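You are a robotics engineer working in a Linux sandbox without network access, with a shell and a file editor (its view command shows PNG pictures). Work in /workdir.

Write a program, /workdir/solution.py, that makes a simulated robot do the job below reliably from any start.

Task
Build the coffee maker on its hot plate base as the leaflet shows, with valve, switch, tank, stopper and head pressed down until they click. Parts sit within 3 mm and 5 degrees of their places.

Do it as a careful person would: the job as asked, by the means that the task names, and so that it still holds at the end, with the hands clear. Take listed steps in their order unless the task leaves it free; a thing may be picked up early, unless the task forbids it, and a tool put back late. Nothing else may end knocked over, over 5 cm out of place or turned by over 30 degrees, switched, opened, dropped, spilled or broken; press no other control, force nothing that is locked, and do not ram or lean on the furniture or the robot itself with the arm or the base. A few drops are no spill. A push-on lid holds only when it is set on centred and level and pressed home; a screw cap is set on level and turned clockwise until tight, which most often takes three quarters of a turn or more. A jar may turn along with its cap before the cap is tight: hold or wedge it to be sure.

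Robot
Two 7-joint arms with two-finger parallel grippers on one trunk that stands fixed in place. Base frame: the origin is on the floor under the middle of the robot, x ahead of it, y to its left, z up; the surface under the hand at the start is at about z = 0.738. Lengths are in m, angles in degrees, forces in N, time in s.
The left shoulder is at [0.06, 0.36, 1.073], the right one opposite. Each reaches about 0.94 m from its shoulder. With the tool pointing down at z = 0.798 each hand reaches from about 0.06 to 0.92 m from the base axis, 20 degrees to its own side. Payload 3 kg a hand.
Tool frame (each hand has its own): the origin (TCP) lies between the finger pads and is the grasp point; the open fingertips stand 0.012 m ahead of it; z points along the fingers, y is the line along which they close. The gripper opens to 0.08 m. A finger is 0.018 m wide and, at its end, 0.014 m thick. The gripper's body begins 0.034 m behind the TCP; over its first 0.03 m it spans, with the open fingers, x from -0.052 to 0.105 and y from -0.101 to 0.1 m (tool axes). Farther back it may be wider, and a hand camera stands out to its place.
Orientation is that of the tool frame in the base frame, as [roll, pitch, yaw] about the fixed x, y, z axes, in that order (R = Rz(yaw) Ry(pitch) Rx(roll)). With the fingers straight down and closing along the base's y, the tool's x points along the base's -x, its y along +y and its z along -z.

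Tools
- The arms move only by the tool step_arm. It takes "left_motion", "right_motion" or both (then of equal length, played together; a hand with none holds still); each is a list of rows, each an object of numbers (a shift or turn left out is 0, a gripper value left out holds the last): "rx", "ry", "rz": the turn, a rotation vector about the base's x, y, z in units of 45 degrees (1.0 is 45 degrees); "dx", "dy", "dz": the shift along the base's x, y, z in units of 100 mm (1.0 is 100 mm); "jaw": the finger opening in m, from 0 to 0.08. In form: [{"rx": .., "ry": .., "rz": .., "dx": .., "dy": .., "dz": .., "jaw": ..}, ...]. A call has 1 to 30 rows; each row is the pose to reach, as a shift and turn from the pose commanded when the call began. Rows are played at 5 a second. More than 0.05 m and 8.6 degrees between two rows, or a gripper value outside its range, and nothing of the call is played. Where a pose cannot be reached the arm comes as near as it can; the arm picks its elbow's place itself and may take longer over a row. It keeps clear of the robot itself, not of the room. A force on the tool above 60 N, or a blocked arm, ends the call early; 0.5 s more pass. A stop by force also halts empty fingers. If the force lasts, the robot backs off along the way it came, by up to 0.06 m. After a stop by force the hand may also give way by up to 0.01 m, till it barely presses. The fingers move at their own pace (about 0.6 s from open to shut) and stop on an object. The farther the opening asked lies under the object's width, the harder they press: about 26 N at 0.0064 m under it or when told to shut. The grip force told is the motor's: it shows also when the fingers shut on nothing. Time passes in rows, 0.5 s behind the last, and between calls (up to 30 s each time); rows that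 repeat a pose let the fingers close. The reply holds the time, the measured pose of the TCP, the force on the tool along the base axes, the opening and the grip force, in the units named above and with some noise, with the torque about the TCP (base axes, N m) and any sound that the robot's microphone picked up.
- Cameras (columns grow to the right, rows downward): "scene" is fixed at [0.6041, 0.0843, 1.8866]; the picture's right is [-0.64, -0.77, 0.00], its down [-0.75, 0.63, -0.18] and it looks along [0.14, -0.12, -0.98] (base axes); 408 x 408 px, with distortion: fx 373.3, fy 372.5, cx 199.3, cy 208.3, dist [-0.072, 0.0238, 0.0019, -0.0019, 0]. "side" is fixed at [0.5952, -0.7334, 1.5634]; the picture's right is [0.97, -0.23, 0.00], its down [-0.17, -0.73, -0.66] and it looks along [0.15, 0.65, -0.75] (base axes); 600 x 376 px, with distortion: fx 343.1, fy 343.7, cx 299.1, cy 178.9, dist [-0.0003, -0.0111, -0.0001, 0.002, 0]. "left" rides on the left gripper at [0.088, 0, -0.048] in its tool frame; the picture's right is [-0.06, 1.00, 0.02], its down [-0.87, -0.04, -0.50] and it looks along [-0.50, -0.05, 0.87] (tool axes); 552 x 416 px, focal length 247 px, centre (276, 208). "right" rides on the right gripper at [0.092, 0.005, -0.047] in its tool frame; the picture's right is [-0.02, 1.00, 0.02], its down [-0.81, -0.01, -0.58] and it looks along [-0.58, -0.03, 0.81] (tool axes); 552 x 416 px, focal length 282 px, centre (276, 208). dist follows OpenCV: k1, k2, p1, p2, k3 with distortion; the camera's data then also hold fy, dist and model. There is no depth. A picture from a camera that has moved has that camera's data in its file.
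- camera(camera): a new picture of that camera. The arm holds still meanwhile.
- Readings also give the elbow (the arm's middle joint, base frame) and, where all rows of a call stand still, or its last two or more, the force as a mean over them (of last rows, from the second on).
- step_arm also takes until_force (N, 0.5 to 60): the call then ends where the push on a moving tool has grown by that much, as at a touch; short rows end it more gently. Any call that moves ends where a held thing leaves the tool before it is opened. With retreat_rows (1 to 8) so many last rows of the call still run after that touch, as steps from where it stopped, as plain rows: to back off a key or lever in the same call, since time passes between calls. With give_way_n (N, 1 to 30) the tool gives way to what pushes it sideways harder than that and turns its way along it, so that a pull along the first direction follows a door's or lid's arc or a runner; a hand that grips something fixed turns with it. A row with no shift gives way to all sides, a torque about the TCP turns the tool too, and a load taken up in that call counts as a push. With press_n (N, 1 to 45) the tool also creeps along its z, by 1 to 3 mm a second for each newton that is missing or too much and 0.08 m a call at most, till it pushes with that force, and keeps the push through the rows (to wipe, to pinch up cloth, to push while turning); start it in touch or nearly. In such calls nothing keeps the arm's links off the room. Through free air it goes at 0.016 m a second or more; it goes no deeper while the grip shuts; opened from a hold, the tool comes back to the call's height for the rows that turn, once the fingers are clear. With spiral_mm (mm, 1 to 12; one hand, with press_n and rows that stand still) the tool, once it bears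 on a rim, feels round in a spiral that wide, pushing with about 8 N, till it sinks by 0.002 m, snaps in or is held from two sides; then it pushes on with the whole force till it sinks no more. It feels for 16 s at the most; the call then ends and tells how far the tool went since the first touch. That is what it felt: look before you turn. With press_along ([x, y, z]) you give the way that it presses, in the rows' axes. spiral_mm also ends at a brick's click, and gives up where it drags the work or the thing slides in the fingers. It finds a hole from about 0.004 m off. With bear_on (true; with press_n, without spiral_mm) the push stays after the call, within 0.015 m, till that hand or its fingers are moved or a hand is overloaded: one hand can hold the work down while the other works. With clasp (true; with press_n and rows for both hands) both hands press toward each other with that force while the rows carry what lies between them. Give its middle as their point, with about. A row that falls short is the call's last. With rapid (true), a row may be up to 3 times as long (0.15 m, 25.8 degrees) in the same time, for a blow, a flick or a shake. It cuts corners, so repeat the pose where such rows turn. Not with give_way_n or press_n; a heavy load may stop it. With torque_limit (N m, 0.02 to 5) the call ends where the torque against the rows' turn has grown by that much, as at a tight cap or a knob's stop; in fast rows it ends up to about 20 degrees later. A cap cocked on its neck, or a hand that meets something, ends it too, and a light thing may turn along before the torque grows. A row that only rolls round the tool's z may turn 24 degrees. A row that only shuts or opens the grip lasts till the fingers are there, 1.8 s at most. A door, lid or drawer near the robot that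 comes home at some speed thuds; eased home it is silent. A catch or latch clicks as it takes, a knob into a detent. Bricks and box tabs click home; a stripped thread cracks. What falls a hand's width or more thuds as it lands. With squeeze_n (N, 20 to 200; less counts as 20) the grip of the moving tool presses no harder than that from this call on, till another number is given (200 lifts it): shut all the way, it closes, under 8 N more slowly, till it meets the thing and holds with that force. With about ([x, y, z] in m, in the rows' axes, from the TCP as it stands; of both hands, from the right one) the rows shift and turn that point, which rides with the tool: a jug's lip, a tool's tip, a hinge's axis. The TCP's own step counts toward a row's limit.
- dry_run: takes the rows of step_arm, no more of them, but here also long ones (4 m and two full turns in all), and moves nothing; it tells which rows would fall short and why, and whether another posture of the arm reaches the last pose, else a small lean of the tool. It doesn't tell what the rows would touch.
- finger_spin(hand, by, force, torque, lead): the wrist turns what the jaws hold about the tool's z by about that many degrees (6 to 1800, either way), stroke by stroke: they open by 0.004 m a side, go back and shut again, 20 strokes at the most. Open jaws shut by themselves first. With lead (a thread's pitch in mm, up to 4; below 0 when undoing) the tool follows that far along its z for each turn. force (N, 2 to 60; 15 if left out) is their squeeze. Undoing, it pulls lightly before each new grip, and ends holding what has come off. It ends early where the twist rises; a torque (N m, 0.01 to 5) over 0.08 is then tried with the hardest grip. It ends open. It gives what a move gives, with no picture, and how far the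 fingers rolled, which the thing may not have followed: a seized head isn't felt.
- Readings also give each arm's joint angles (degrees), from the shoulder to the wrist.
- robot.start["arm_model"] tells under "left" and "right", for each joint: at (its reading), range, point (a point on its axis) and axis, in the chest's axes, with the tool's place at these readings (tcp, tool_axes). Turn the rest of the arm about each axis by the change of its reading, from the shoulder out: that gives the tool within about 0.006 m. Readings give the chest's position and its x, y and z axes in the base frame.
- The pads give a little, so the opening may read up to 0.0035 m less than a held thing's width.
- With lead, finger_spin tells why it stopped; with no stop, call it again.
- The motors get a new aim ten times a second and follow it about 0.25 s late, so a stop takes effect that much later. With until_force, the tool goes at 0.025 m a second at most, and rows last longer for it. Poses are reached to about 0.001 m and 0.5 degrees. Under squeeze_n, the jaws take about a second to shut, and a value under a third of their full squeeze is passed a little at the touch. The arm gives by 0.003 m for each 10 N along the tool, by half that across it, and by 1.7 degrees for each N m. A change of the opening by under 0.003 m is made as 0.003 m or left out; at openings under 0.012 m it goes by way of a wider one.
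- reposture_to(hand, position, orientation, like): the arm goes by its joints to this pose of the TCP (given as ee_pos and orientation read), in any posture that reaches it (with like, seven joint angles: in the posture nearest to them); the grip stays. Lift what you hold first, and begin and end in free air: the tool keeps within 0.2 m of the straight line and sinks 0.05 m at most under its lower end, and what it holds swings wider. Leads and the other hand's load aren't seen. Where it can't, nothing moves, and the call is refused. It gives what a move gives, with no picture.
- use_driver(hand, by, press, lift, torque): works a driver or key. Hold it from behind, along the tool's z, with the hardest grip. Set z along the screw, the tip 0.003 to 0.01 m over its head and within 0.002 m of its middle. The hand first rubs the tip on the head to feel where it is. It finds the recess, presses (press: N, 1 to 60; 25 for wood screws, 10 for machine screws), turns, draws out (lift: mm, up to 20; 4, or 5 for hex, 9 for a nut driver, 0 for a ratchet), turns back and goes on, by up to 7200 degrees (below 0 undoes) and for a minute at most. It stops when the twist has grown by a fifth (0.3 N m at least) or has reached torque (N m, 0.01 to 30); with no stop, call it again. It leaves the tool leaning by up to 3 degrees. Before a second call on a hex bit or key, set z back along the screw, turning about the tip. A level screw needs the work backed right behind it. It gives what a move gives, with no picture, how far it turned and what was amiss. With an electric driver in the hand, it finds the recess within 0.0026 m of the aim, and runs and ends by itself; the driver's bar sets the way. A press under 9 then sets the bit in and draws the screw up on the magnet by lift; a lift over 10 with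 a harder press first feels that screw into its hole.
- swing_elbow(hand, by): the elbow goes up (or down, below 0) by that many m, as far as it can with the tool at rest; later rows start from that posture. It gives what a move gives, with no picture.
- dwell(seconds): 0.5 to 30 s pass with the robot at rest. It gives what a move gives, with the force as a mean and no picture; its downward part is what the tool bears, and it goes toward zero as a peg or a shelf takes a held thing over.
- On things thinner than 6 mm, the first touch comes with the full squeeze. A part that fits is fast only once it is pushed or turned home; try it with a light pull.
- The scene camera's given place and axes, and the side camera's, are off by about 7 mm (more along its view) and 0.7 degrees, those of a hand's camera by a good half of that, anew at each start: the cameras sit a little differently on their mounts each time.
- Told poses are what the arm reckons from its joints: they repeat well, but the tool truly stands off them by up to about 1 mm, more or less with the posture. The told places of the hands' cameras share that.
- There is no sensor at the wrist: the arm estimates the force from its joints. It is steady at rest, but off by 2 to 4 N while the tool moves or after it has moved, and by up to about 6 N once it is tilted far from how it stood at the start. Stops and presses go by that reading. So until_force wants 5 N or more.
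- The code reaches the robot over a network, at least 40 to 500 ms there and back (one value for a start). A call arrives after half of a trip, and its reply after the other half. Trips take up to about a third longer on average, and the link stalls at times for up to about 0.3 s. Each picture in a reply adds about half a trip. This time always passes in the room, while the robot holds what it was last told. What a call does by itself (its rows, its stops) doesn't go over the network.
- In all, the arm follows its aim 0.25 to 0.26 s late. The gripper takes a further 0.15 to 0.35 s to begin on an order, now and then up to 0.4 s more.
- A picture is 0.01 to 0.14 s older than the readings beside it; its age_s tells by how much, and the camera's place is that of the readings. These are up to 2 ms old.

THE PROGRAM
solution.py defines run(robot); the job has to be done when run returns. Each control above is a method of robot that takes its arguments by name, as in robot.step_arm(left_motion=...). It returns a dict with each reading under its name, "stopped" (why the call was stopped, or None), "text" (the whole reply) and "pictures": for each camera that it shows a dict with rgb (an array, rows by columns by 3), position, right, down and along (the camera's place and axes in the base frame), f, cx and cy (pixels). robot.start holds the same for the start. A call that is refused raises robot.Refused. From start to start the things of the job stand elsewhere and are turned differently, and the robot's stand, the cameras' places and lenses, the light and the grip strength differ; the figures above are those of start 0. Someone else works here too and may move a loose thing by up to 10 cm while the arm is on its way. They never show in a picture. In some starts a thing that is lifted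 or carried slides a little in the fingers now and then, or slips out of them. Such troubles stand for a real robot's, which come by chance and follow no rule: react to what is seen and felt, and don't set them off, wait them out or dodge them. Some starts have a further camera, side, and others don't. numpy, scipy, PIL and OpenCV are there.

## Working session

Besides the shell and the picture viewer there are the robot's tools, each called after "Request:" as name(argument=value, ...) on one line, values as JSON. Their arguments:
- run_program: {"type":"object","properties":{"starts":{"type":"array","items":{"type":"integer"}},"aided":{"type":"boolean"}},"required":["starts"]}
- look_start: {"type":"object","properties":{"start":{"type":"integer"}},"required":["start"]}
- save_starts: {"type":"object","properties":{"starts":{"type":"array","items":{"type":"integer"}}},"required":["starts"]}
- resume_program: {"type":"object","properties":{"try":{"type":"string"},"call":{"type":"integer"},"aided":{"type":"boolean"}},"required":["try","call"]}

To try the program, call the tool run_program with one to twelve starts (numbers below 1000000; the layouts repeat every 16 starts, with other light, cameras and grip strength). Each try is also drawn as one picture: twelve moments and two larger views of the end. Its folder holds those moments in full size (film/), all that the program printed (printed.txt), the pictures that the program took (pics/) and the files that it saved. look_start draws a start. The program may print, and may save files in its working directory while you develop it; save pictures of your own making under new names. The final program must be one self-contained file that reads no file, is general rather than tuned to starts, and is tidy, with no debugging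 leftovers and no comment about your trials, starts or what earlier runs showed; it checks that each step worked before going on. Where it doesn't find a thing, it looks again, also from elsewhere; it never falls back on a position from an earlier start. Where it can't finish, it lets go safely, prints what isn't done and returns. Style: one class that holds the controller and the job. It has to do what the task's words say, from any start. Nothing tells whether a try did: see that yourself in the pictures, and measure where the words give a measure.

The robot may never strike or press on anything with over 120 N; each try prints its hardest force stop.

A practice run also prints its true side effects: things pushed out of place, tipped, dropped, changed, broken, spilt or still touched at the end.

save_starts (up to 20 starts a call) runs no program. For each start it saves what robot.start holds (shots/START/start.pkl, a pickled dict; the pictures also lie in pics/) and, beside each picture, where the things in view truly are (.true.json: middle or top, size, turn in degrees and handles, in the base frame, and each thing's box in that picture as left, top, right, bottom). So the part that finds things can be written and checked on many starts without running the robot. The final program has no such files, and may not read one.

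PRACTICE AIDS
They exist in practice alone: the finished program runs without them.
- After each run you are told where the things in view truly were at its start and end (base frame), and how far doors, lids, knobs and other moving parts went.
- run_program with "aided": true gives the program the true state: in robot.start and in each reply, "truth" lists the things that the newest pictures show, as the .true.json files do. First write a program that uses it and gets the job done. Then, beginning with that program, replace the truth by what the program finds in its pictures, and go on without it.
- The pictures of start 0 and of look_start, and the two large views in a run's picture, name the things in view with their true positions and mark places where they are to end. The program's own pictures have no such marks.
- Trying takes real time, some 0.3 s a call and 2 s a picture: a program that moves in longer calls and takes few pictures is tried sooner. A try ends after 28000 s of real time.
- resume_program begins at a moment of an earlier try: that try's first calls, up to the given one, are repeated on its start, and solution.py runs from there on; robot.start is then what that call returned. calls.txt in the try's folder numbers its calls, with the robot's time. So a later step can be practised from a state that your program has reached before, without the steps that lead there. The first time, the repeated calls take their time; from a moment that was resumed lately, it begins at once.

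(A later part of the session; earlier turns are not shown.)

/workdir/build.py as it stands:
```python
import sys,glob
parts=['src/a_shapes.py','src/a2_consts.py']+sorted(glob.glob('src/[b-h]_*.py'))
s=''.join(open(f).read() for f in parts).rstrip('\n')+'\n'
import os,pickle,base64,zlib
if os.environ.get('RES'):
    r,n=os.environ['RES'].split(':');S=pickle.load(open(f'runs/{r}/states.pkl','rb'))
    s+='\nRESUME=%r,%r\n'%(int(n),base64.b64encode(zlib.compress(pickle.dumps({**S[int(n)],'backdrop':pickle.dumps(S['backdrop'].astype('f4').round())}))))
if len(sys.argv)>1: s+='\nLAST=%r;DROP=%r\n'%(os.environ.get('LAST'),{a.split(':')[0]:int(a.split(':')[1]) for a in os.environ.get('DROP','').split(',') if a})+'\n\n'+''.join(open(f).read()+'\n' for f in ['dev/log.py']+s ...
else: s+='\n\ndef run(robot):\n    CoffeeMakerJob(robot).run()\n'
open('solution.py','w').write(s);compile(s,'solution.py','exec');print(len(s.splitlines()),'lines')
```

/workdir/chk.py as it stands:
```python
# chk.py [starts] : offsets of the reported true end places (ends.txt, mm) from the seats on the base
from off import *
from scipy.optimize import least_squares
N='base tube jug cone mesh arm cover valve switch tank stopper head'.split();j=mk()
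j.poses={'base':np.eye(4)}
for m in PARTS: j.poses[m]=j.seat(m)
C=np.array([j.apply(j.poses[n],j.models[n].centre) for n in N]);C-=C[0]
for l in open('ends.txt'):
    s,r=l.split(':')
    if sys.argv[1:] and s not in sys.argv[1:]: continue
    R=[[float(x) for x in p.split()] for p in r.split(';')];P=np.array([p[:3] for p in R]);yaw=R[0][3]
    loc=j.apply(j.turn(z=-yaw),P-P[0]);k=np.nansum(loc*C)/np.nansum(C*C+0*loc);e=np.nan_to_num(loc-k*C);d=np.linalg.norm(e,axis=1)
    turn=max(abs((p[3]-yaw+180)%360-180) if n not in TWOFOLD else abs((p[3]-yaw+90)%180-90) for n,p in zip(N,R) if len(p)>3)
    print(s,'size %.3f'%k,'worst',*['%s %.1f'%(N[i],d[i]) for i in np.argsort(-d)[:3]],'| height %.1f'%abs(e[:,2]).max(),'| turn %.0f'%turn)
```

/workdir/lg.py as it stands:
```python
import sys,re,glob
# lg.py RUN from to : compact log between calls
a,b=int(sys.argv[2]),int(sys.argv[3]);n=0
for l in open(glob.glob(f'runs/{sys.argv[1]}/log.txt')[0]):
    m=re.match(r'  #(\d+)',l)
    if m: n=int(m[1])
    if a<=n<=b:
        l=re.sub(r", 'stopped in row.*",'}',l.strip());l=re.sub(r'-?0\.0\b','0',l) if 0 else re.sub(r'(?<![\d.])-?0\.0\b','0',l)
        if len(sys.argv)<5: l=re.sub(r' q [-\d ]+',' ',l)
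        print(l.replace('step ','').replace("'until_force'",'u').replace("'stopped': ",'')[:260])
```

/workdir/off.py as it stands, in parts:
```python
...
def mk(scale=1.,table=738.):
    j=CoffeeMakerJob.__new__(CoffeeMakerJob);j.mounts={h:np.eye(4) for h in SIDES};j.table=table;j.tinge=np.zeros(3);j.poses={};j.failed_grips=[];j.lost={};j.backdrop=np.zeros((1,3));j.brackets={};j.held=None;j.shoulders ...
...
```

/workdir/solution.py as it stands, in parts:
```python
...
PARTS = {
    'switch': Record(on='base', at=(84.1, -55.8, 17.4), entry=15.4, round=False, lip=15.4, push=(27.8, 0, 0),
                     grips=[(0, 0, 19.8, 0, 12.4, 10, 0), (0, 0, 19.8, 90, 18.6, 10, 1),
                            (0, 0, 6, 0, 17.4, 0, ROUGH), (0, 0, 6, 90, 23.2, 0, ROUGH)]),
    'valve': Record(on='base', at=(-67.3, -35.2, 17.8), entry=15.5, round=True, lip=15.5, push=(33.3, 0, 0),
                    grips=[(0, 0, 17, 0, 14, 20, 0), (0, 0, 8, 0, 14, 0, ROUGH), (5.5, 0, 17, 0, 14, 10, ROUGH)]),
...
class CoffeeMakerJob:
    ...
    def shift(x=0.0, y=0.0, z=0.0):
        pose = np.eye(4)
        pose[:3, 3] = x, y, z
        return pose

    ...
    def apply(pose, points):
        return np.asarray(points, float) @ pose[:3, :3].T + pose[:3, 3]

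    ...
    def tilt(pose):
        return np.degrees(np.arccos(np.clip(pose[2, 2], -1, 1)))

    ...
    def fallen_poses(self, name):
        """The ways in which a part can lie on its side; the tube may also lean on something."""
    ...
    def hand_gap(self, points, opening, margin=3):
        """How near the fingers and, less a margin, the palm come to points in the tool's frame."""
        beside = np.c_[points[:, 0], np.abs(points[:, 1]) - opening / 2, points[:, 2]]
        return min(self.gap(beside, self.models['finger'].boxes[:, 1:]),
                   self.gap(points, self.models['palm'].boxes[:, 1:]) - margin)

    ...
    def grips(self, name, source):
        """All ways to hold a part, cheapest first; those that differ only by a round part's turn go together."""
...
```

```bash
cd /workdir && cat >> ends.txt <<'E'
246: 681 5 758 -94.5;686 72 856;676 -52 820 -95;678 -33 916;678 -33 918 -95;682 17 953 -95;681 7 970 -95;651 75 772;619 -73 770 -95;686 72 849 -94;678 -33 870;681 7 941 -95
247: 720 78 752 -96;727 144 849;714 20 814 -95;717 40 908;717 40 910 -96;721 89 945 -96;720 80 963 -96;692 147 766;658 1 764 -95;727 144 842 -96;716 40 863;720 79 933 -96
248: 699 89 764 -88;697 158 864;701 29 828 -88;699 50 925;699 50 927 -89;698 102 963 -89;698 90 981 -89;661 156 779;645 3 776 -89;697 157 857 -88;700 49 878;698 91 951 -89
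250: 651 54 755 -90;651 122 854;651 -6 818 -90;651 15 914;651 14 916 -89;651 66 952 -89;651 55 969 -89;615 121 770;596 -30 767 -90;651 122 847 -90;651 14 868;651 56 940 -89
251: 742 35 762 -80;730 103 862;753 -24 826 -80;749 -3 924;750 -3 926 -80;740 47 962 -80;742 37 980 -80;695 97 777;701 -59 774 -80;730 103 855 -80;749 -4 877;742 37 950 -80
252: 747 19 752 -103;762 86 853;734 -40 816 -103;739 -20 915;739 -20 917 -103;750 31 953 -103;747 20 971 -103;727 94 768;673 -53 764 -102;762 86 846 -102;739 -21 867;747 20 941 -103
253: 697 103 756 -103;712 167 852;684 47 817 -103;688 66 911;687 67 913 -105;699 114 948 -103;697 104 965 -103;678 175 770;626 35 768 -102;712 167 845 -103;688 66 866;698 104 936 -103
254: 658 181 753 -72;637 245 852;676 123 816 -72;671 144 913;671 144 915 -72;655 192 951 -72;658 182 969 -72;603 235 767;630 83 765 -72;637 246 845 -72;670 142 867;658 182 939 -72
255: 738 -38 760 -68;714 23 855;758 -91 820 -69;752 -73 913;752 -73 915 -68;734 -28 950 -68;737 -37 967 -68;nan nan nan;718 -133 771 -68;714 23 848 -68;751 -73 869;737 -36 938 -68
256: 696 -19 758 -118;727 38 852;670 -68 818 -119;679 -52 910;679 -52 912 -118;702 -9 946 -118;697 -18 963 -118;nan nan nan;611 -65 769 -119;727 38 845 -118;679 -52 866;697 -18 935 -118
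257: 701 149 760 -69;677 211 856;722 95 821 -70;715 114 916;715 113 918 -69;697 160 953 -69;701 150 970 -69;nan nan nan;679 53 772 -68;677 211 850 -69;715 113 871;700 150 941 -69
E
sed -i 's/^246: 681 5 758 -94.5/246: 681 5 758 -94/' ends.txt
export OMP_NUM_THREADS=1; python3 chk.py 246 247 248 250 251 252 253 254 255 256 257; cp solution.py good_177d1db1.py; cp -r src src_bak10
awk '{printf "%s:%s ", $1,substr($4,1,1)}' runs/077_start249/calls.txt | cut -c150-1300; ls runs/077_start249/pics/*.png | wc -l; cat mont.py
```

```text
246 size 0.993 worst jug 1.9 switch 1.8 cone 1.1 | height 0.6 | turn 1
247 size 0.983 worst switch 1.5 mesh 1.1 cone 1.1 | height 0.7 | turn 1
248 size 1.014 worst cone 1.6 mesh 1.6 switch 1.3 | height 0.8 | turn 1
250 size 1.003 worst switch 1.1 valve 1.1 head 0.8 | height 0.6 | turn 1
251 size 1.019 worst mesh 1.8 cone 1.5 head 0.9 | height 0.4 | turn 0
252 size 1.024 worst stopper 1.6 switch 1.4 valve 1.3 | height 1.2 | turn 1
253 size 0.976 worst mesh 1.9 switch 1.0 head 0.9 | height 0.8 | turn 2
254 size 1.009 worst stopper 1.3 jug 1.2 mesh 1.0 | height 0.6 | turn 0
255 size 0.966 worst jug 1.5 stopper 1.3 head 1.1 | height 0.4 | turn 1
256 size 0.958 worst jug 1.3 tank 0.9 head 0.8 | height 0.6 | turn 1
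257 size 0.982 worst switch 1.1 cone 1.1 tube 0.7 | height 0.8 | turn 1
r 33:s 34:c 35:s 36:c 37:s 38:r 39:s 40:c 41:s 42:c 43:s 44:r 45:s 46:c 47:s 48:c 49:s 50:c 51:s 52:c 53:s 54:r 55:s 56:c 57:s 58:c 59:s 60:s 61:s 62:s 63:s 64:s 65:c 66:s 67:c 68:s 69:c 70:s 71:s 72:s 73:s 74:s 75:s 76:s 77:s 78:r 79:s 80:s 81:c 82:s 83:c 84:s 85:s 86:s 87:s 88:s 89:s 90:s 91:s 92:s 93:s 94:s 95:s 96:s 97:s 98:c 99:s 100:c 101:s 102:c 103:s 104:r 105:s 106:c 107:s 108:c 109:s 110:s 111:s 112:s 113:s 114:s 115:s 116:s 117:s 118:s 119:s 120:s 121:s 122:s 123:r 124:s 125:c 126:s 127:c 128:s 129:c 130:s 131:s 132:c 133:s 134:c 135:s 136:s 137:s 138:s 139:s 140:s 141:s 142:s 143:s 144:s 145:s 146:s 147:s 148:s 149:s 150:r 151:s 152:c 153:s 154:c 155:s 156:c 157:s 158:c 159:s 160:c 161:s 162:c 163:s 164:r 165:s 166:c 167:s 168:c 169:s 170:c 171:s 172:c 173:s 174:c 175:s 176:c 177:s 178:r 179:s 180:c 181:s 182:c 183:s 184:s 185:s 186:s 187:s 188:s 189:s 190:s 191:s 192:s 193:s 194:s 195:s 196:s 197:r 198:s 199:c 200:s 201:c 202:s 203:c 204:s 205:s 206:c 207:s 208:c 209:s 210:s 211:s 212:s 213:s 214:s 215:s 216:s 217:s 218:s 219:s 220:s 221:s 222:s 223:c 224:s 225:c 226:s 227:c 228:s 229:r 230:s 231:c 232:s 233:c 234:s 235:
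84
import sys,cv2,numpy as np
# mont.py out cols scale rot files...
out,cols,sc,rot=sys.argv[1],int(sys.argv[2]),float(sys.argv[3]),int(sys.argv[4])
ims=[]
for f in sys.argv[5:]:
    im=cv2.imread(f)
    if rot: im=im[::-1,::-1]
    if rot==2: im=((im/255.)**.6*255).astype(np.uint8)
    im=cv2.resize(im,None,fx=sc,fy=sc,interpolation=cv2.INTER_CUBIC if sc>=1 else cv2.INTER_AREA)
    cv2.putText(im,'/'.join(f.split('/')[-3::2]),(3,14),0,.5,(0,255,255),1)
    ims.append(im)
H=max(i.shape[0] for i in ims);W=max(i.shape[1] for i in ims)
ims=[cv2.copyMakeBorder(i,0,H-i.shape[0],0,W-i.shape[1],0) for i in ims]
while len(ims)%cols: ims.append(ims[0]*0)
cv2.imwrite(out,np.vstack([np.hstack(ims[i:i+cols]) for i in range(0,len(ims),cols)]))
```

View /workdir/runs/077_start249/film.png

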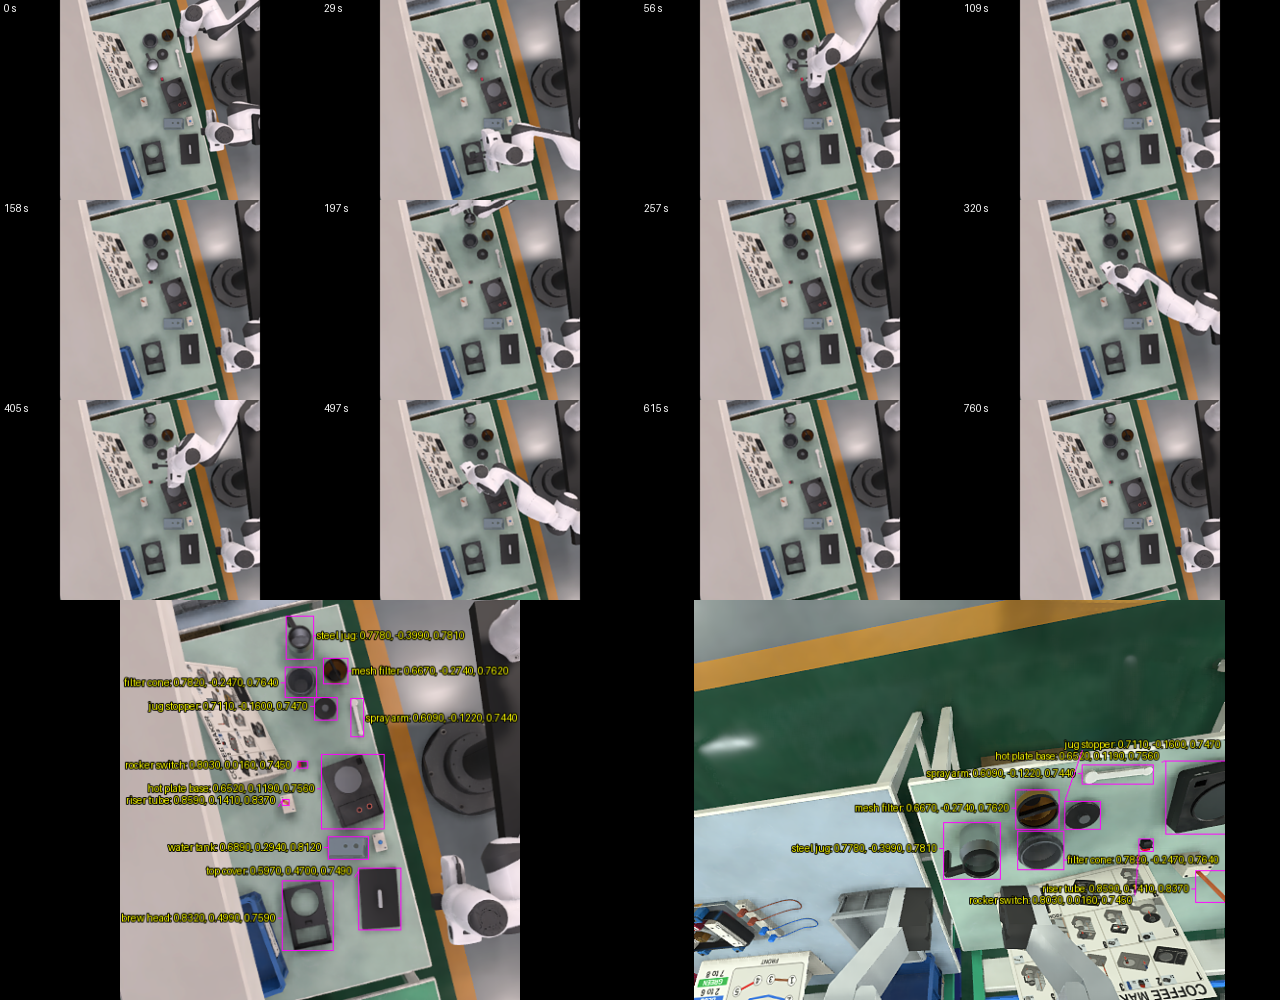

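```bash
cd /workdir && LAST=switch python3 build.py dev/x3.py; ls runs/077_start249/pics/*.png | sed -n 19,36p | xargs -n1 basename | tr '\n' ' '; cat src/c_search.py; grep -n -A12 "^    'switch'" src/a_shapes.py | head -20
```

```text
1938 lines
051_right.png 054_right.png 059_left.png 062_left.png 064_left.png 066_left.png 071_right.png 073_right.png 082_right.png 084_right.png 086_right.png 101_left.png 103_left.png 120_left.png 122_left.png 124_left.png 129_right.png 131_right.png     # ------------------------------------------------------------------ searching

    def uncovered(self, view, without):
        """For a coarse grid of pixels: the rays, and whether they miss the hands and all known things."""
        rows, columns = view.rgb.shape[:2]
        pixels = np.stack(np.meshgrid(np.arange(1.5, columns, 4), np.arange(1.5, rows, 4)), -1)
        rays = self.rays(view, pixels.reshape(-1, 2))
        things = [item for item in [*self.poses.items(), *view.hands] if item[0] not in without]
        free = self.cast(things, self.eye(view)[:3, 3], rays)[0] == TABLE
        return rays.reshape(*pixels.shape[:2], 3), free.reshape(pixels.shape[:2])

    def tints(self, view):
        """The picture's colours measured against the table's, which is its commonest bright tint."""
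        if view.tints is None:
            rays, free = self.uncovered(view, ())
            origin = self.eye(view)[:3, 3]
            ground = origin + rays * (self.table - origin[2]) / np.minimum(rays[..., 2:], -1e-3)
            free = free & (np.abs(ground[..., :2] - (760, 50)) < (180, 500)).all(-1)
            colours = cv2.resize(view.rgb, free.shape[::-1], interpolation=cv2.INTER_AREA)[free] + 1
            table = np.array(COLOURS['table'], np.float32)
            if len(colours) > 50:
                colours = colours[colours[:, 1] > 0.7 * np.percentile(colours[:, 1], 75)]
                colours = colours[::1 + len(colours) // 500]
                hues = np.log(colours[:, ::2] / colours[:, 1:2])
                alike = np.linalg.norm(hues[:, None] - hues, axis=2) < 0.025
                table = np.median(colours[alike[alike.sum(1).argmax()]], axis=0)
            logs = np.log(cv2.blur(view.rgb, (3, 3)) / table * 0.85 + 0.15)
            view.tints = np.dstack([logs.mean(2), logs[..., 0] - logs[..., 1], logs[..., 2] - logs[..., 1]])
        return view.tints

    def balance(self, views):
        """Notes how the table's own colour shifts the tints of all else."""
        seen = []
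        for view, side in product(views, (1, -1)):
            spots = np.add(FINGER_SPOTS, (0, view.opening / 2, 0)) * (1, side, 1)
            pixels, shown = self.project(view, self.apply(view.tool, spots))
            seen += list(self.sample(self.tints(view), pixels[None])[0, shown])
        self.tinge = (np.median(seen, axis=0) - FINGER_TINT) * TINGE_SHARE

    def sweep(self, views, colour, area, heights, without):
        """For each cell of level grids, how far the views agree (0 to 1) that it has the colour."""
        (x0, x1), (y0, y1) = area
        size = int((x1 - x0) / CELL), int((y1 - y0) / CELL)
        sums = np.zeros((len(heights), size[1], size[0], 2), np.float32) + np.float32([-0.23, 0.1]) * len(views)
        mean, spread = np.float32(TINTS[colour])
        mean += self.tinge * (colour != 'table')
        for view in views:
            likeness = np.exp(-0.5 * (((self.tints(view) - mean) / spread) ** 4).sum(2))
            free = cv2.resize(self.uncovered(view, without)[1].astype(np.float32), likeness.shape[::-1])
            votes = np.dstack([np.log(0.1 + 0.9 * likeness) * free, free])
            lens = np.array([[view.f, 0, view.centre[0]], [0, view.f, view.centre[1]], [0, 0, 1]])
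            for level, z in zip(sums, heights):
                cells = np.array([[CELL, 0, x0], [0, CELL, y0], [0, 0, z], [0, 0, 1]])
                level += cv2.warpPerspective(votes, lens @ inv(self.eye(view))[:3] @ cells, size,
                                             flags=cv2.WARP_INVERSE_MAP | cv2.INTER_LINEAR)
        return np.exp(sums[..., 0] / sums[..., 1])

    def candidates(self, name, views, area, rest, turns):
        """The likeliest places, each with its likely poses: the thing's colour within it, and not around it."""
        model = self.models[name]
        body, cloud = self.apply(rest, model.body), self.apply(rest, model.cloud)
        low, high = body[:, 2].min(), body[:, 2].max()
        heights = np.linspace(high - 1, low + 0.3 * (high - low), int(np.clip((high - low) / 40, 1, 4)))
        half = int(np.linalg.norm(cloud[:, :2], axis=1).max() / CELL) + 7
        wide = np.add(area, (-half * CELL, half * CELL))
        grids = self.sweep(views, model.main, wide, heights, (name, name + ' stand'))

        def footprint(points, turn, grow):
            image = np.zeros((2 * half + 1,) * 2, np.float32)
            cells = np.rint(self.apply(self.turn(z=turn), points) / CELL).astype(int) + half
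            image[cells[:, 1], cells[:, 0]] = 1
            image = cv2.morphologyEx(image, cv2.MORPH_CLOSE, np.ones((3, 3)))
            if grow:
                image[binary_fill_holes(image)] = 1
            return cv2.dilate(image, cv2.getStructuringElement(cv2.MORPH_ELLIPSE, (2 * grow + 1,) * 2))

        scores = np.zeros((len(turns), *grids.shape[1:]), np.float32)
        for score, turn in zip(scores, turns):
            ring = footprint(body, turn, 5) - footprint(body, turn, 2)
            for grid, z in zip(grids, heights):
                inside = footprint(body[np.abs(body[:, 2] - z) < 5], turn, 0)
                score += cv2.filter2D(grid, -1, inside / inside.sum() - ring / ring.sum()) / len(heights)
        scores = scores[:, half:-half, half:-half]
        for apart in 6 + np.arange(12) * half // 20:
            _, y, x = np.unravel_index(scores.argmax(), scores.shape)
            place, tints, poses = self.shift(area[0][0] + x * CELL, area[1][0] + y * CELL), scores[:, y, x], []
            tint = tints.max()
            while tints.max() >= tint - 0.2 * abs(tint):
                turn = turns[tints.argmax()]
                poses.append(place @ self.turn(z=turn) @ rest)
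                tints[np.abs((turns - turn + 180) % 360 - 180) < 15] = -9
            yield tint, poses
            scores[:, max(y - apart, 0):y + apart + 1, max(x - apart, 0):x + apart + 1] = -1

    def supported(self, name, pose):
        """Whether a thing at a pose rests on the base or beside it, and neither floats nor sticks in it."""
        cloud = self.apply(pose, self.models[name].cloud)
        foot = cloud[cloud[:, 2] < cloud[:, 2].min() + 2].mean(0)
        local = self.apply(inv(self.poses.get('base', np.eye(4))), foot)
        return (np.abs(local) < self.models['base'].high)[:2].all() == (foot[2] > self.table + BASE_TOP / 2)

    def search(self, name, views, area=BENCH, rest=None, rise=0, riders=None):
        """The best fit of a thing, with those that ride on it, anywhere in an area of the table."""
        if rest is None:
            rest = self.shift(z=self.table + STAND_FLOOR * (name + ' stand' in SHAPES))
        spins = name in PARTS and PARTS[name].round and abs(rest[2, 2]) > 0.99
        best = Record(pose=None, score=0, count=0, tint=0, merit=-1)
        for tint, poses in self.candidates(name, views, area, rest, np.arange(0, 360, 360 if spins else 6)):
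            if tint < (0.85 if best.score > 0.7 else 0.4) * best.tint:
                break
            for pose in poses:
                if not riders and not self.supported(name, pose):
                    continue
                guess = {name: pose, **{other: pose @ place for other, place in (riders or {}).items()}}
                fitted = self.fit(guess, views, (6, 6, rise, 0, 0, 0 if spins else 8))
                fitted.score *= min(1, fitted.count / 60) * (tint > FAINT)
                fitted.tint, fitted.merit = tint, fitted.score + 0.3 * tint + 0.15 * np.log(1 + fitted.count)
                best = max(best, fitted, key=lambda found: found.merit)
        return best

    def fallen_poses(self, name):
        """The ways in which a part can lie on its side; the tube may also lean on something."""
        if name == 'tube':
            return [self.grounded(name, self.turn(y=tilt)) for tilt in range(90, 15, -7)]
        faces = ConvexHull(self.models[name].cloud - self.models[name].centre).equations
        feet = -faces[:, :3] * faces[:, 3:]
        overhang = (feet @ faces[:, :3].T + faces[:, 3]).max(1)
        ups = -faces[np.argsort(overhang)[:np.sum(overhang < 0.015 * self.models[name].radius)], :3]
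        if PARTS[name].round:
            ups = np.c_[-np.hypot(*ups.T[:2]), 0 * ups[:, 1], ups[:, 2]]
        poses = []
        for up in ups[np.abs(ups[:, 2] - 0.3) < 0.6]:
            if all(pose[2, :3] @ up < 0.94 for pose in poses):
                turn = self.unit(np.cross(up, UP)) * np.degrees(np.arccos(up[2]))
                poses.append(self.grounded(name, self.turn(*turn)))
        return poses

    def search_fallen(self, name, views, area, level):
        """The best fit of a part that has come to rest in any way at a level over the table."""
        best = max((self.search(name, views, area, self.shift(z=level) @ rest, rise=2)
                    for rest in [self.shift(z=self.table), *self.fallen_poses(name)]), key=lambda found: found.merit)
        if best.score:
            middle = best.pose @ self.shift(*self.models[name].centre)
            slack = (2, 2, 2, 4, 4, 0 if PARTS[name].round else 12)
            fine = self.fit(best.poses, views, slack, frame=middle, spans=(9, 6, 4, 2.5))
            if fine.score > best.score + 0.08 and fine.count >= 60:
                best.pose, best.merit, best.score = fine.pose, best.merit + fine.score - best.score, fine.score
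            if PARTS[name].round:
                best.pose = best.pose @ self.turn(z=np.degrees(np.arctan2(best.pose[2, 1], best.pose[2, 0])))
            if abs((best.pose - self.grounded(name, best.pose))[2, 3] - level + 1) < 3.5:
                best.pose = self.shift(z=level) @ self.grounded(name, best.pose)
            best.poses = {name: best.pose}
        return best

    def patch(self, views, colour, area, close):
        """The largest patch of a colour at the table's level, as a grid."""
        mask = np.uint8(self.sweep(views, colour, area, [self.table], ())[0] > 0.3)
        for step, size in ((cv2.MORPH_CLOSE, close), (cv2.MORPH_OPEN, close + 4)):
            mask = cv2.morphologyEx(mask, step, np.ones((size, size)))
        count, labels, stats, _ = cv2.connectedComponentsWithStats(mask)
        return labels == 1 + (stats[1:, cv2.CC_STAT_AREA].argmax() if count > 1 else 0)

    def map_bench(self, views):
        """Notes the table's extent, and the faces of the crate and of the leaflet, which leans back."""
        walls = [np.zeros((1, 3))]
        for colour, lean, top in (('paper', 0.55, 265), ('navy', 0, 135)):
            first = self.patch(views, colour, BACK_OF_BENCH, 7).argmax(1)
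            foot = CELL * np.c_[first, np.arange(len(first))][first > 0] + np.min(BACK_OF_BENCH, axis=1)
            walls += [np.insert(foot + (lean * z, 0), 2, self.table + z, axis=1) for z in range(0, top, 8)]
        self.backdrop = np.vstack(walls)
        bare = cv2.erode(np.uint8(self.patch(views, 'table', BENCH, 3)), np.ones((17, 17)))
        used = [self.apply(pose, self.models[name].cloud[::9])[:, :2] for name, pose in self.poses.items()]
        self.room = ConvexHull(np.vstack(used + [CELL * np.argwhere(bare.T) + np.min(BENCH, axis=1)])).equations

54:    'switch': [
55-        ('box', 'red', (-9.3, 9.3), (-6.2, 6.2), (19.3, 26.1), 3),
56-        ('box', 'red', (-7.7, 7.7), (-4.8, 4.8), (26.1, 27.8)),
57-        ('box', 'black', (-11.6, 11.6), (-8.7, 8.7), (15.8, 19.3)),
58-        ('box', 'black', (-9.6, 9.6), (-6.6, 6.6), (0, 15.8)),
59-    ],
60-    'valve': [
61-        ('lathe', 'blue', (0, 0), [(0, 0), (5.7, 0), (5.7, 13.4), (7.1, 13.4), (7.1, 30.2), (5.1, 33), (0, 33)]),
62-    ],
63-    'tube': [
64-        ('lathe', 'copper', (0, 0), [(0, 0), (4.8, 0), (4.8, 201), (0, 201)]),
65-    ],
66-    'tank': [
```

Request:
run_program(starts=[249], aided=true)

```text
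start 249: the program ran to its end; ended at 213 s after 95 calls; force stops 0; side effects: none; picture: runs/078_start249/film.png
truly, at the start (base frame, m): hot plate base middle [0.652, 0.119, 0.756], turned -75.0 degrees; riser tube middle [0.859, 0.141, 0.837], turned -82.0 degrees; steel jug middle [0.789, -0.099, 0.781], turned -67.0 degrees; filter cone middle [0.782, -0.247, 0.764], turned -48.0 degrees; mesh filter middle [0.667, -0.274, 0.762], turned -68.0 degrees; spray arm middle [0.609, -0.122, 0.744], turned -83.0 degrees; top cover middle [0.597, 0.47, 0.749], turned -92.0 degrees; inlet valve middle [0.579, 0.291, 0.755], turned -82.0 degrees; rocker switch middle [0.731, 0.005, 0.75], turned -83.0 degrees; water tank middle [0.689, 0.294, 0.812], turned -95.0 degrees; jug stopper middle [0.711, -0.16, 0.747], turned -85.0 degrees; brew head middle [0.832, 0.499, 0.759], turned -84.0 degrees
truly, at the end (base frame, m): hot plate base middle [0.652, 0.12, 0.756], turned -75.0 degrees; riser tube middle [0.859, 0.141, 0.837], turned -82.0 degrees; steel jug middle [0.789, -0.099, 0.781], turned -67.0 degrees; filter cone middle [0.782, -0.247, 0.764], turned -48.0 degrees; mesh filter middle [0.667, -0.274, 0.762], turned -68.0 degrees; spray arm middle [0.609, -0.122, 0.744], turned -83.0 degrees; top cover middle [0.597, 0.47, 0.749], turned -92.0 degrees; inlet valve middle [0.579, 0.291, 0.755], turned -82.0 degrees; rocker switch middle [0.621, 0.027, 0.767], turned -75.0 degrees; water tank middle [0.689, 0.294, 0.812], turned -95.0 degrees; jug stopper middle [0.711, -0.16, 0.747], turned -85.0 degrees; brew head middle [0.832, 0.499, 0.759], turned -84.0 degrees
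Not done: valve, tube, tank, jug, stopper, head, cone, mesh, arm, cover
```

```bash
cd /workdir && cp good_177d1db1.py solution.py; python3 lg.py 078_start249 43 66 | cut -c1-170; grep "^>" runs/078_start249/log.txt | cut -c1-150; cd runs/077_start249/pics; python3 /workdir/mont.py /workdir/pics/m249.png 3 0.8 0 047_*.png 049_*.png 051_right.png 054_right.png 059_left.png 062_left.png 2>&1 | tail -1; ls *.png | sed -n 14,26p | tr '\n' ' '
```

```text
#43 r 18 [-226.3 -502.3 283.2]  -> [469.8 -420.5 1105.7] F [0.8 0.5 -1.5] w79.9 g0 
#44 repo r 1 [0 0 0]  -> [469.9 -420.4 1105.5] F [1.2 0 0.1] w79.9 g0 
#45 l 17 [260.2 -413.9 -279.1]  -> [729.8 6.0 827.0] F [-2.3 0.1 0.6] w22.1 g0 
#46 cam left
<genexpr> switch 0.96 161 [-0.2 0.5 0 0 0 0.4]
<genexpr> switch 0.96 161 [-0.3 0.5 0.2 0 0 0.4]
sight_part switch 0.96 160 [0 0 0 0 0 0.1]
#47 l 6 [0.5 0.3 -32.0]  -> [730.7 6.2 794.9] F [-0.4 0 0.2] w22.1 g0 
#48 cam left
<genexpr> switch 0.93 136 [0.2 -0.1 0 0 0 0]
<genexpr> switch 0.93 138 [0.1 -0.1 0 0 0 -0.1]
sight_part switch 0.94 297 [-0.1 0 0 0 0 0]
#49 l 3 [-0.1 -0.1 -4.0]  -> [730.4 6.1 791.4] F [-0.4 -0.1 0.8] w22.1 g0 
#50 l 8 [0 0 -21.5] {u: 8} -> [730.6 6.3 769.7] F [0.3 0.2 -0.2] w22.1 g0 
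#51 l 3 [0 -0.3 -2.4] {u: 8} -> [730.8 6.0 767.3] F [0.2 0.3 0.2] w22.1 g0 
#52 l 3 [0 0 0] {'squeeze_n': 20} -> [730.9 6.0 767.4] F [0.2 0.2 0.4] w11.9 g18 
#53 l 3 [0 0 0] {'squeeze_n': 200} -> [730.8 6.0 767.4] F [0.2 0.2 0.4] w11.3 g44 
#54 l 8 [0 0 60.0]  -> [730.7 6.3 827.1] F [-0.3 -0.3 -0.4] w11.3 g44 
#55 cam left
check_grip switch 1.00 78 [0 -0.1 0 0 0 0]
#56 l 13 [-140.7 -25.4 -10.1]  -> [589.8 -18.9 817.3] F [1.5 -0.8 -0.3] w11.3 g44 
#57 cam left
check_grip switch 1.00 68 [0 -0.1 0 0 0 0]
#58 l 6 [0 0 -30.0]  -> [590.3 -19.2 786.7] F [-0.2 -0.1 0.3] w11.3 g44 
#59 l 7 [0 0 -15.8] {u: 8} -> [589.8 -19.1 770.9] F [-0.5 -0.7 1.3] w11.3 g44 
#60 l 3 [0.1 -0.4 -2.1] {u: 8} -> [589.9 -20.3 768.8] F [-0.5 -0.3 0.7] w11.3 g44 
#61 l 3 [0 0.4 -2.4] {u: 8} -> [590.3 -19.4 767.7] F [0 -0.2 2.1] w11.3 g44 
#62 l 3 [0 0 1.8]  -> [590.4 -19.5 768.4] F [0.5 -0.1 0] w11.3 g44 
#63 l 3 [0 0 0]  -> [590.4 -19.6 768.5] F [0.4 -0.1 0.1] w22.3 g0 
#64 l 8 [0 0 50.0]  -> [590.1 -19.7 819.1] F [-1.3 0.5 0.3] w22.3 g0 
> 64 pick switch left 9 [0 -0.5 31.9 7.9 -7.9 89.8]
#65 l 16 [0 -0.1 9.1]  -> [590.6 -19.5 827.8] F [-1.7 1.5 1.0] w28.3 g0 
#66 cam left
<genexpr> switch 0.95 175 [0.4 -0.1 0 0 0 0.1]
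<genexpr> switch 0.95 176 [0.4 -0.1 0 0 0 0.1]
sight_part switch 0.96 177 [0 0 0 0 0 0]
> 42 survey scale 0.969/0.972 table 736.1/736
> 42 pick switch left 5 [-0.3 0.0 31.2 0.0 -5.0 0.0] to [590.0 -20.0 736.1 0.0 0.0 -75.4]
> 64 pick switch left 9 [-0.0 -0.5 31.9 7.9 -7.9 89.8] 
> 92 review switch [-0.1 0.2 0.3 -0.0 -0.3 -0.1] true [0.3 0.0 -0.1 0.0 0.0] True
> 95 END switch[0.3 0.0 -0.1 0.0 0.0] cpu 45

033_right.png 036_right.png 038_right.png 044_left.png 046_left.png 051_right.png 054_right.png 059_left.png 062_left.png 064_left.png 066_left.png 071_right.png 073_right.png 
```

```bash
cd /workdir; cd runs/077_start249/pics; python3 /workdir/mont.py /workdir/pics/m249.png 3 0.8 0 051_right.png 054_right.png 059_left.png 062_left.png 064_left.png 066_left.png 071_right.png 073_right.png 082_right.png; cd /workdir; grep camera runs/077_start249/calls.txt | awk '{print $1}' | sed -n 14,40p | tr '\n' ' '; ls runs/077_start249/pics/*.png | grep -v /000_ | sed -n 14,40p | xargs -n1 basename | tr '\n' ' '; cat > dev/probe2.py <<'E'
def run(robot):
    s = robot.start
    print({k: v for k, v in s.items() if k in ('heard', 'stopped') or k.endswith(('ee_pos', 'orientation', 'width'))})
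    for t in robot.camera(camera='left').get('truth', []) + robot.camera(camera='right').get('truth', []):
        if t['name'] == 'rocker switch': print(t)
E
cp dev/probe2.py solution.py
```

```text
36 40 42 46 48 50 52 56 58 65 67 69 81 83 98 100 102 106 108 125 127 129 132 134 152 154 156 046_left.png 051_right.png 054_right.png 059_left.png 062_left.png 064_left.png 066_left.png 071_right.png 073_right.png 082_right.png 084_right.png 086_right.png 101_left.png 103_left.png 120_left.png 122_left.png 124_left.png 129_right.png 131_right.png 151_left.png 153_left.png 155_left.png 159_left.png 161_left.png 181_left.png 183_left.png 185_left.png 
```

View /workdir/pics/m249.png

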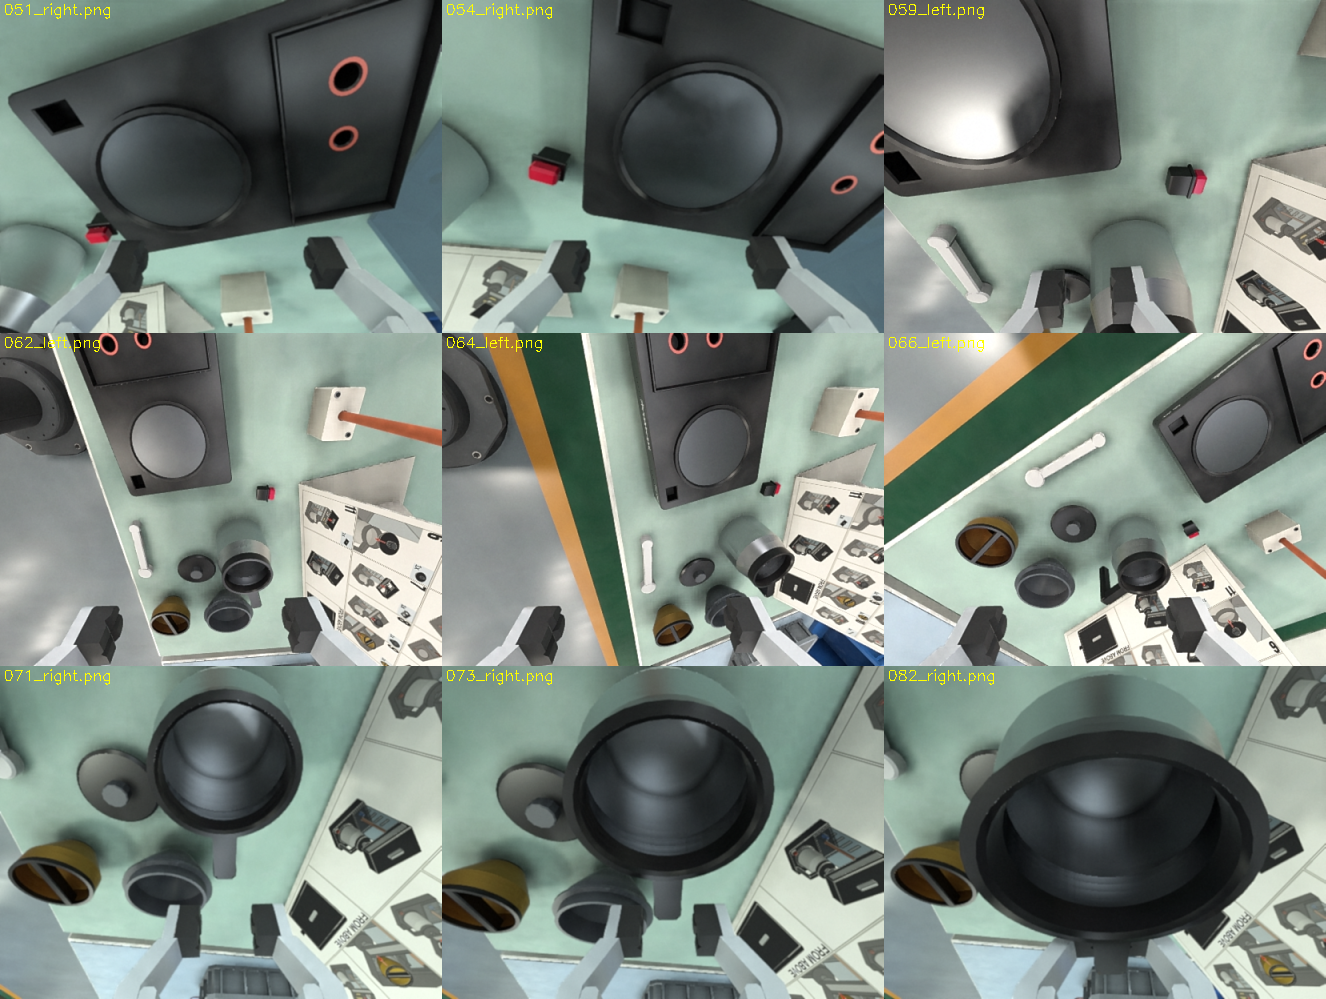

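```bash
cd /workdir/runs/077_start249/pics; python3 /workdir/mont.py /workdir/pics/m249.png 3 0.8 2 101_left.png 103_left.png 131_right.png; sed -n 80,98p ../calls.txt | tr '\n' ';'
```

```text
80 212.4 s step_arm;81 212.7 s camera;82 214.8 s step_arm;83 215.0 s camera;84 216.5 s step_arm;85 218.8 s step_arm;86 220.2 s step_arm;87 222.1 s step_arm;88 224.0 s step_arm;89 225.4 s step_arm;90 227.3 s step_arm;91 229.0 s step_arm;92 230.4 s step_arm;93 232.3 s step_arm;94 233.8 s step_arm;95 235.2 s step_arm;96 237.3 s step_arm;97 239.7 s step_arm;98 239.9 s camera;
```

View /workdir/pics/m249.png

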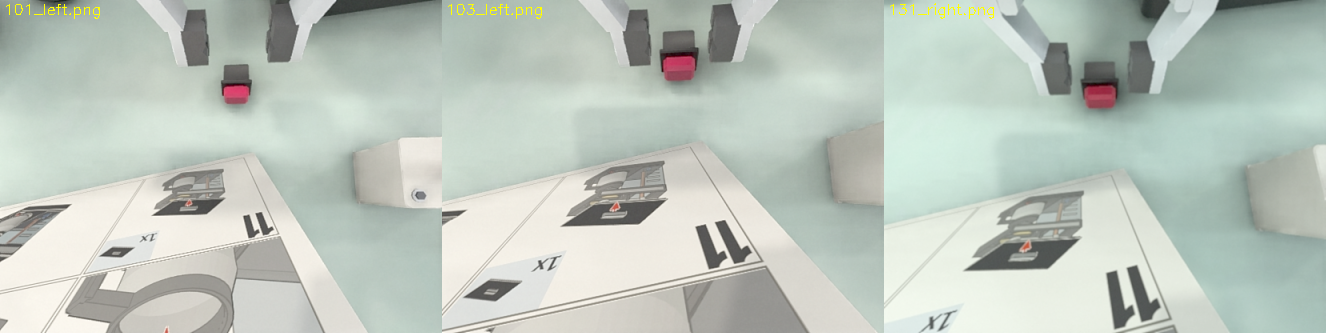

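Request:
resume_program(try="077_start249", call=87, aided=true)

```text
start 249: the program ran to its end; ended at 223 s after 2 calls; force stops 0; side effects: cm switch is still touched; picture: runs/079_start249/film.png
truly, at the start (base frame, m): hot plate base middle [0.652, 0.119, 0.756], turned -75.0 degrees; riser tube middle [0.859, 0.141, 0.837], turned -82.0 degrees; steel jug middle [0.789, -0.099, 0.781], turned -67.0 degrees; filter cone middle [0.782, -0.247, 0.764], turned -48.0 degrees; mesh filter middle [0.667, -0.274, 0.762], turned -68.0 degrees; spray arm middle [0.609, -0.122, 0.744], turned -83.0 degrees; top cover middle [0.597, 0.47, 0.749], turned -92.0 degrees; inlet valve middle [0.579, 0.291, 0.755], turned -82.0 degrees; rocker switch middle [0.731, 0.005, 0.75], turned -83.0 degrees; water tank middle [0.689, 0.294, 0.812], turned -95.0 degrees; jug stopper middle [0.711, -0.16, 0.747], turned -85.0 degrees; brew head middle [0.832, 0.499, 0.759], turned -84.0 degrees
truly, at the end (base frame, m): hot plate base middle [0.652, 0.119, 0.756], turned -75.0 degrees; riser tube middle [0.859, 0.141, 0.837], turned -82.0 degrees; steel jug middle [0.778, -0.399, 0.781], turned -67.0 degrees; filter cone middle [0.782, -0.247, 0.764], turned -48.0 degrees; mesh filter middle [0.667, -0.274, 0.762], turned -68.0 degrees; spray arm middle [0.609, -0.122, 0.744], turned -83.0 degrees; top cover middle [0.597, 0.47, 0.749], turned -92.0 degrees; rocker switch middle [0.805, 0.016, 0.745], turned -82.0 degrees; water tank middle [0.689, 0.294, 0.812], turned -95.0 degrees; jug stopper middle [0.711, -0.16, 0.747], turned -85.0 degrees; brew head middle [0.832, 0.499, 0.759], turned -84.0 degrees; leaflet middle [1.006, -0.116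, 0.859], turned -70.0 degrees
{'stopped': None, 'left_ee_pos': [0.8167, 0.0176, 0.751], 'left_orientation': [-179.9, -22.8, 7.7], 'left_width': 0.0223, 'right_ee_pos': [0.4699, -0.4199, 1.1061], 'right_orientation': [-179.9, 0.1, 180.0], 'right_width': 0.0252}
{'name': 'rocker switch', 'centre': [0.805, 0.016, 0.745], 'size': [0.023, 0.017, 0.028], 'yaw': -82.0, 'tilt': 82, 'foot_top_z': [0.734, 0.755]}
{'name': 'rocker switch', 'centre': [0.805, 0.016, 0.745], 'size': [0.023, 0.017, 0.028], 'yaw': -82.0, 'tilt': 82, 'foot_top_z': [0.734, 0.755]}
```

```bash
cd /workdir && cp good_177d1db1.py solution.py; cat > t54.py <<'E'
from off import *
from itertools import groupby
j=mk(0.97,736.)
for n in PARTS:
    for src in [j.shift(z=j.table)]+(j.fallen_poses(n)[:4] if n!='tube' else j.fallen_poses(n)[:1]):
        R={}
        for al in j.grips(n,src):
            g=al[0];pts=j.apply(inv(g.pose),j.models[n].cloud)
            need=next((e for e in np.arange(0,11,.5) if j.hand_gap(pts,g.width+e,-9)>-0.3),11)
            lean=round(np.degrees(np.arccos(np.clip(-g.pose[2,2],-1,1))))
            R.setdefault(g.kind[0],[]).append((lean,need))
        out=[]
        for k,v in sorted(R.items()):
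            bad=[l for l,e in v if e>2]
            if bad: out.append('g%d %d/%d (lean %d-%d, +%.0f)'%(k,len(bad),len(v),min(bad),max(bad),max(e for l,e in v)))
        print(n,'tilt %.0f'%j.tilt(src),sum(map(len,R.values())),'; '.join(out[:5]))
E
export OMP_NUM_THREADS=1; python3 t54.py
```

```text
switch tilt 0 24 
switch tilt 82 116 g1 26/58 (lean 75-135, +6)
switch tilt 82 116 g1 26/58 (lean 75-135, +6)
switch tilt 83 116 g0 26/58 (lean 60-135, +6)
switch tilt 83 116 g0 26/58 (lean 60-135, +6)
valve tilt 0 20 
valve tilt 90 128 
tube tilt 0 26 
tube tilt 90 238 
tank tilt 0 378 
tank tilt 90 44 
tank tilt 90 44 
tank tilt 90 316 
tank tilt 90 316 Traceback (most recent call last):
  File "/workdir/t54.py", line 7, in <module>
    for al in j.grips(n,src):
              ~~~~~~~^^^^^^^
  File "/workdir/_lib.py", line 1018, in grips
    slant = 1.3 if lying and width < 6 else 0.7 * (name == 'jug' and 'head' in self.built)
                                                                               ^^^^^^^^^^
AttributeError: 'CoffeeMakerJob' object has no attribute 'built'. Did you mean: 'build'?
```

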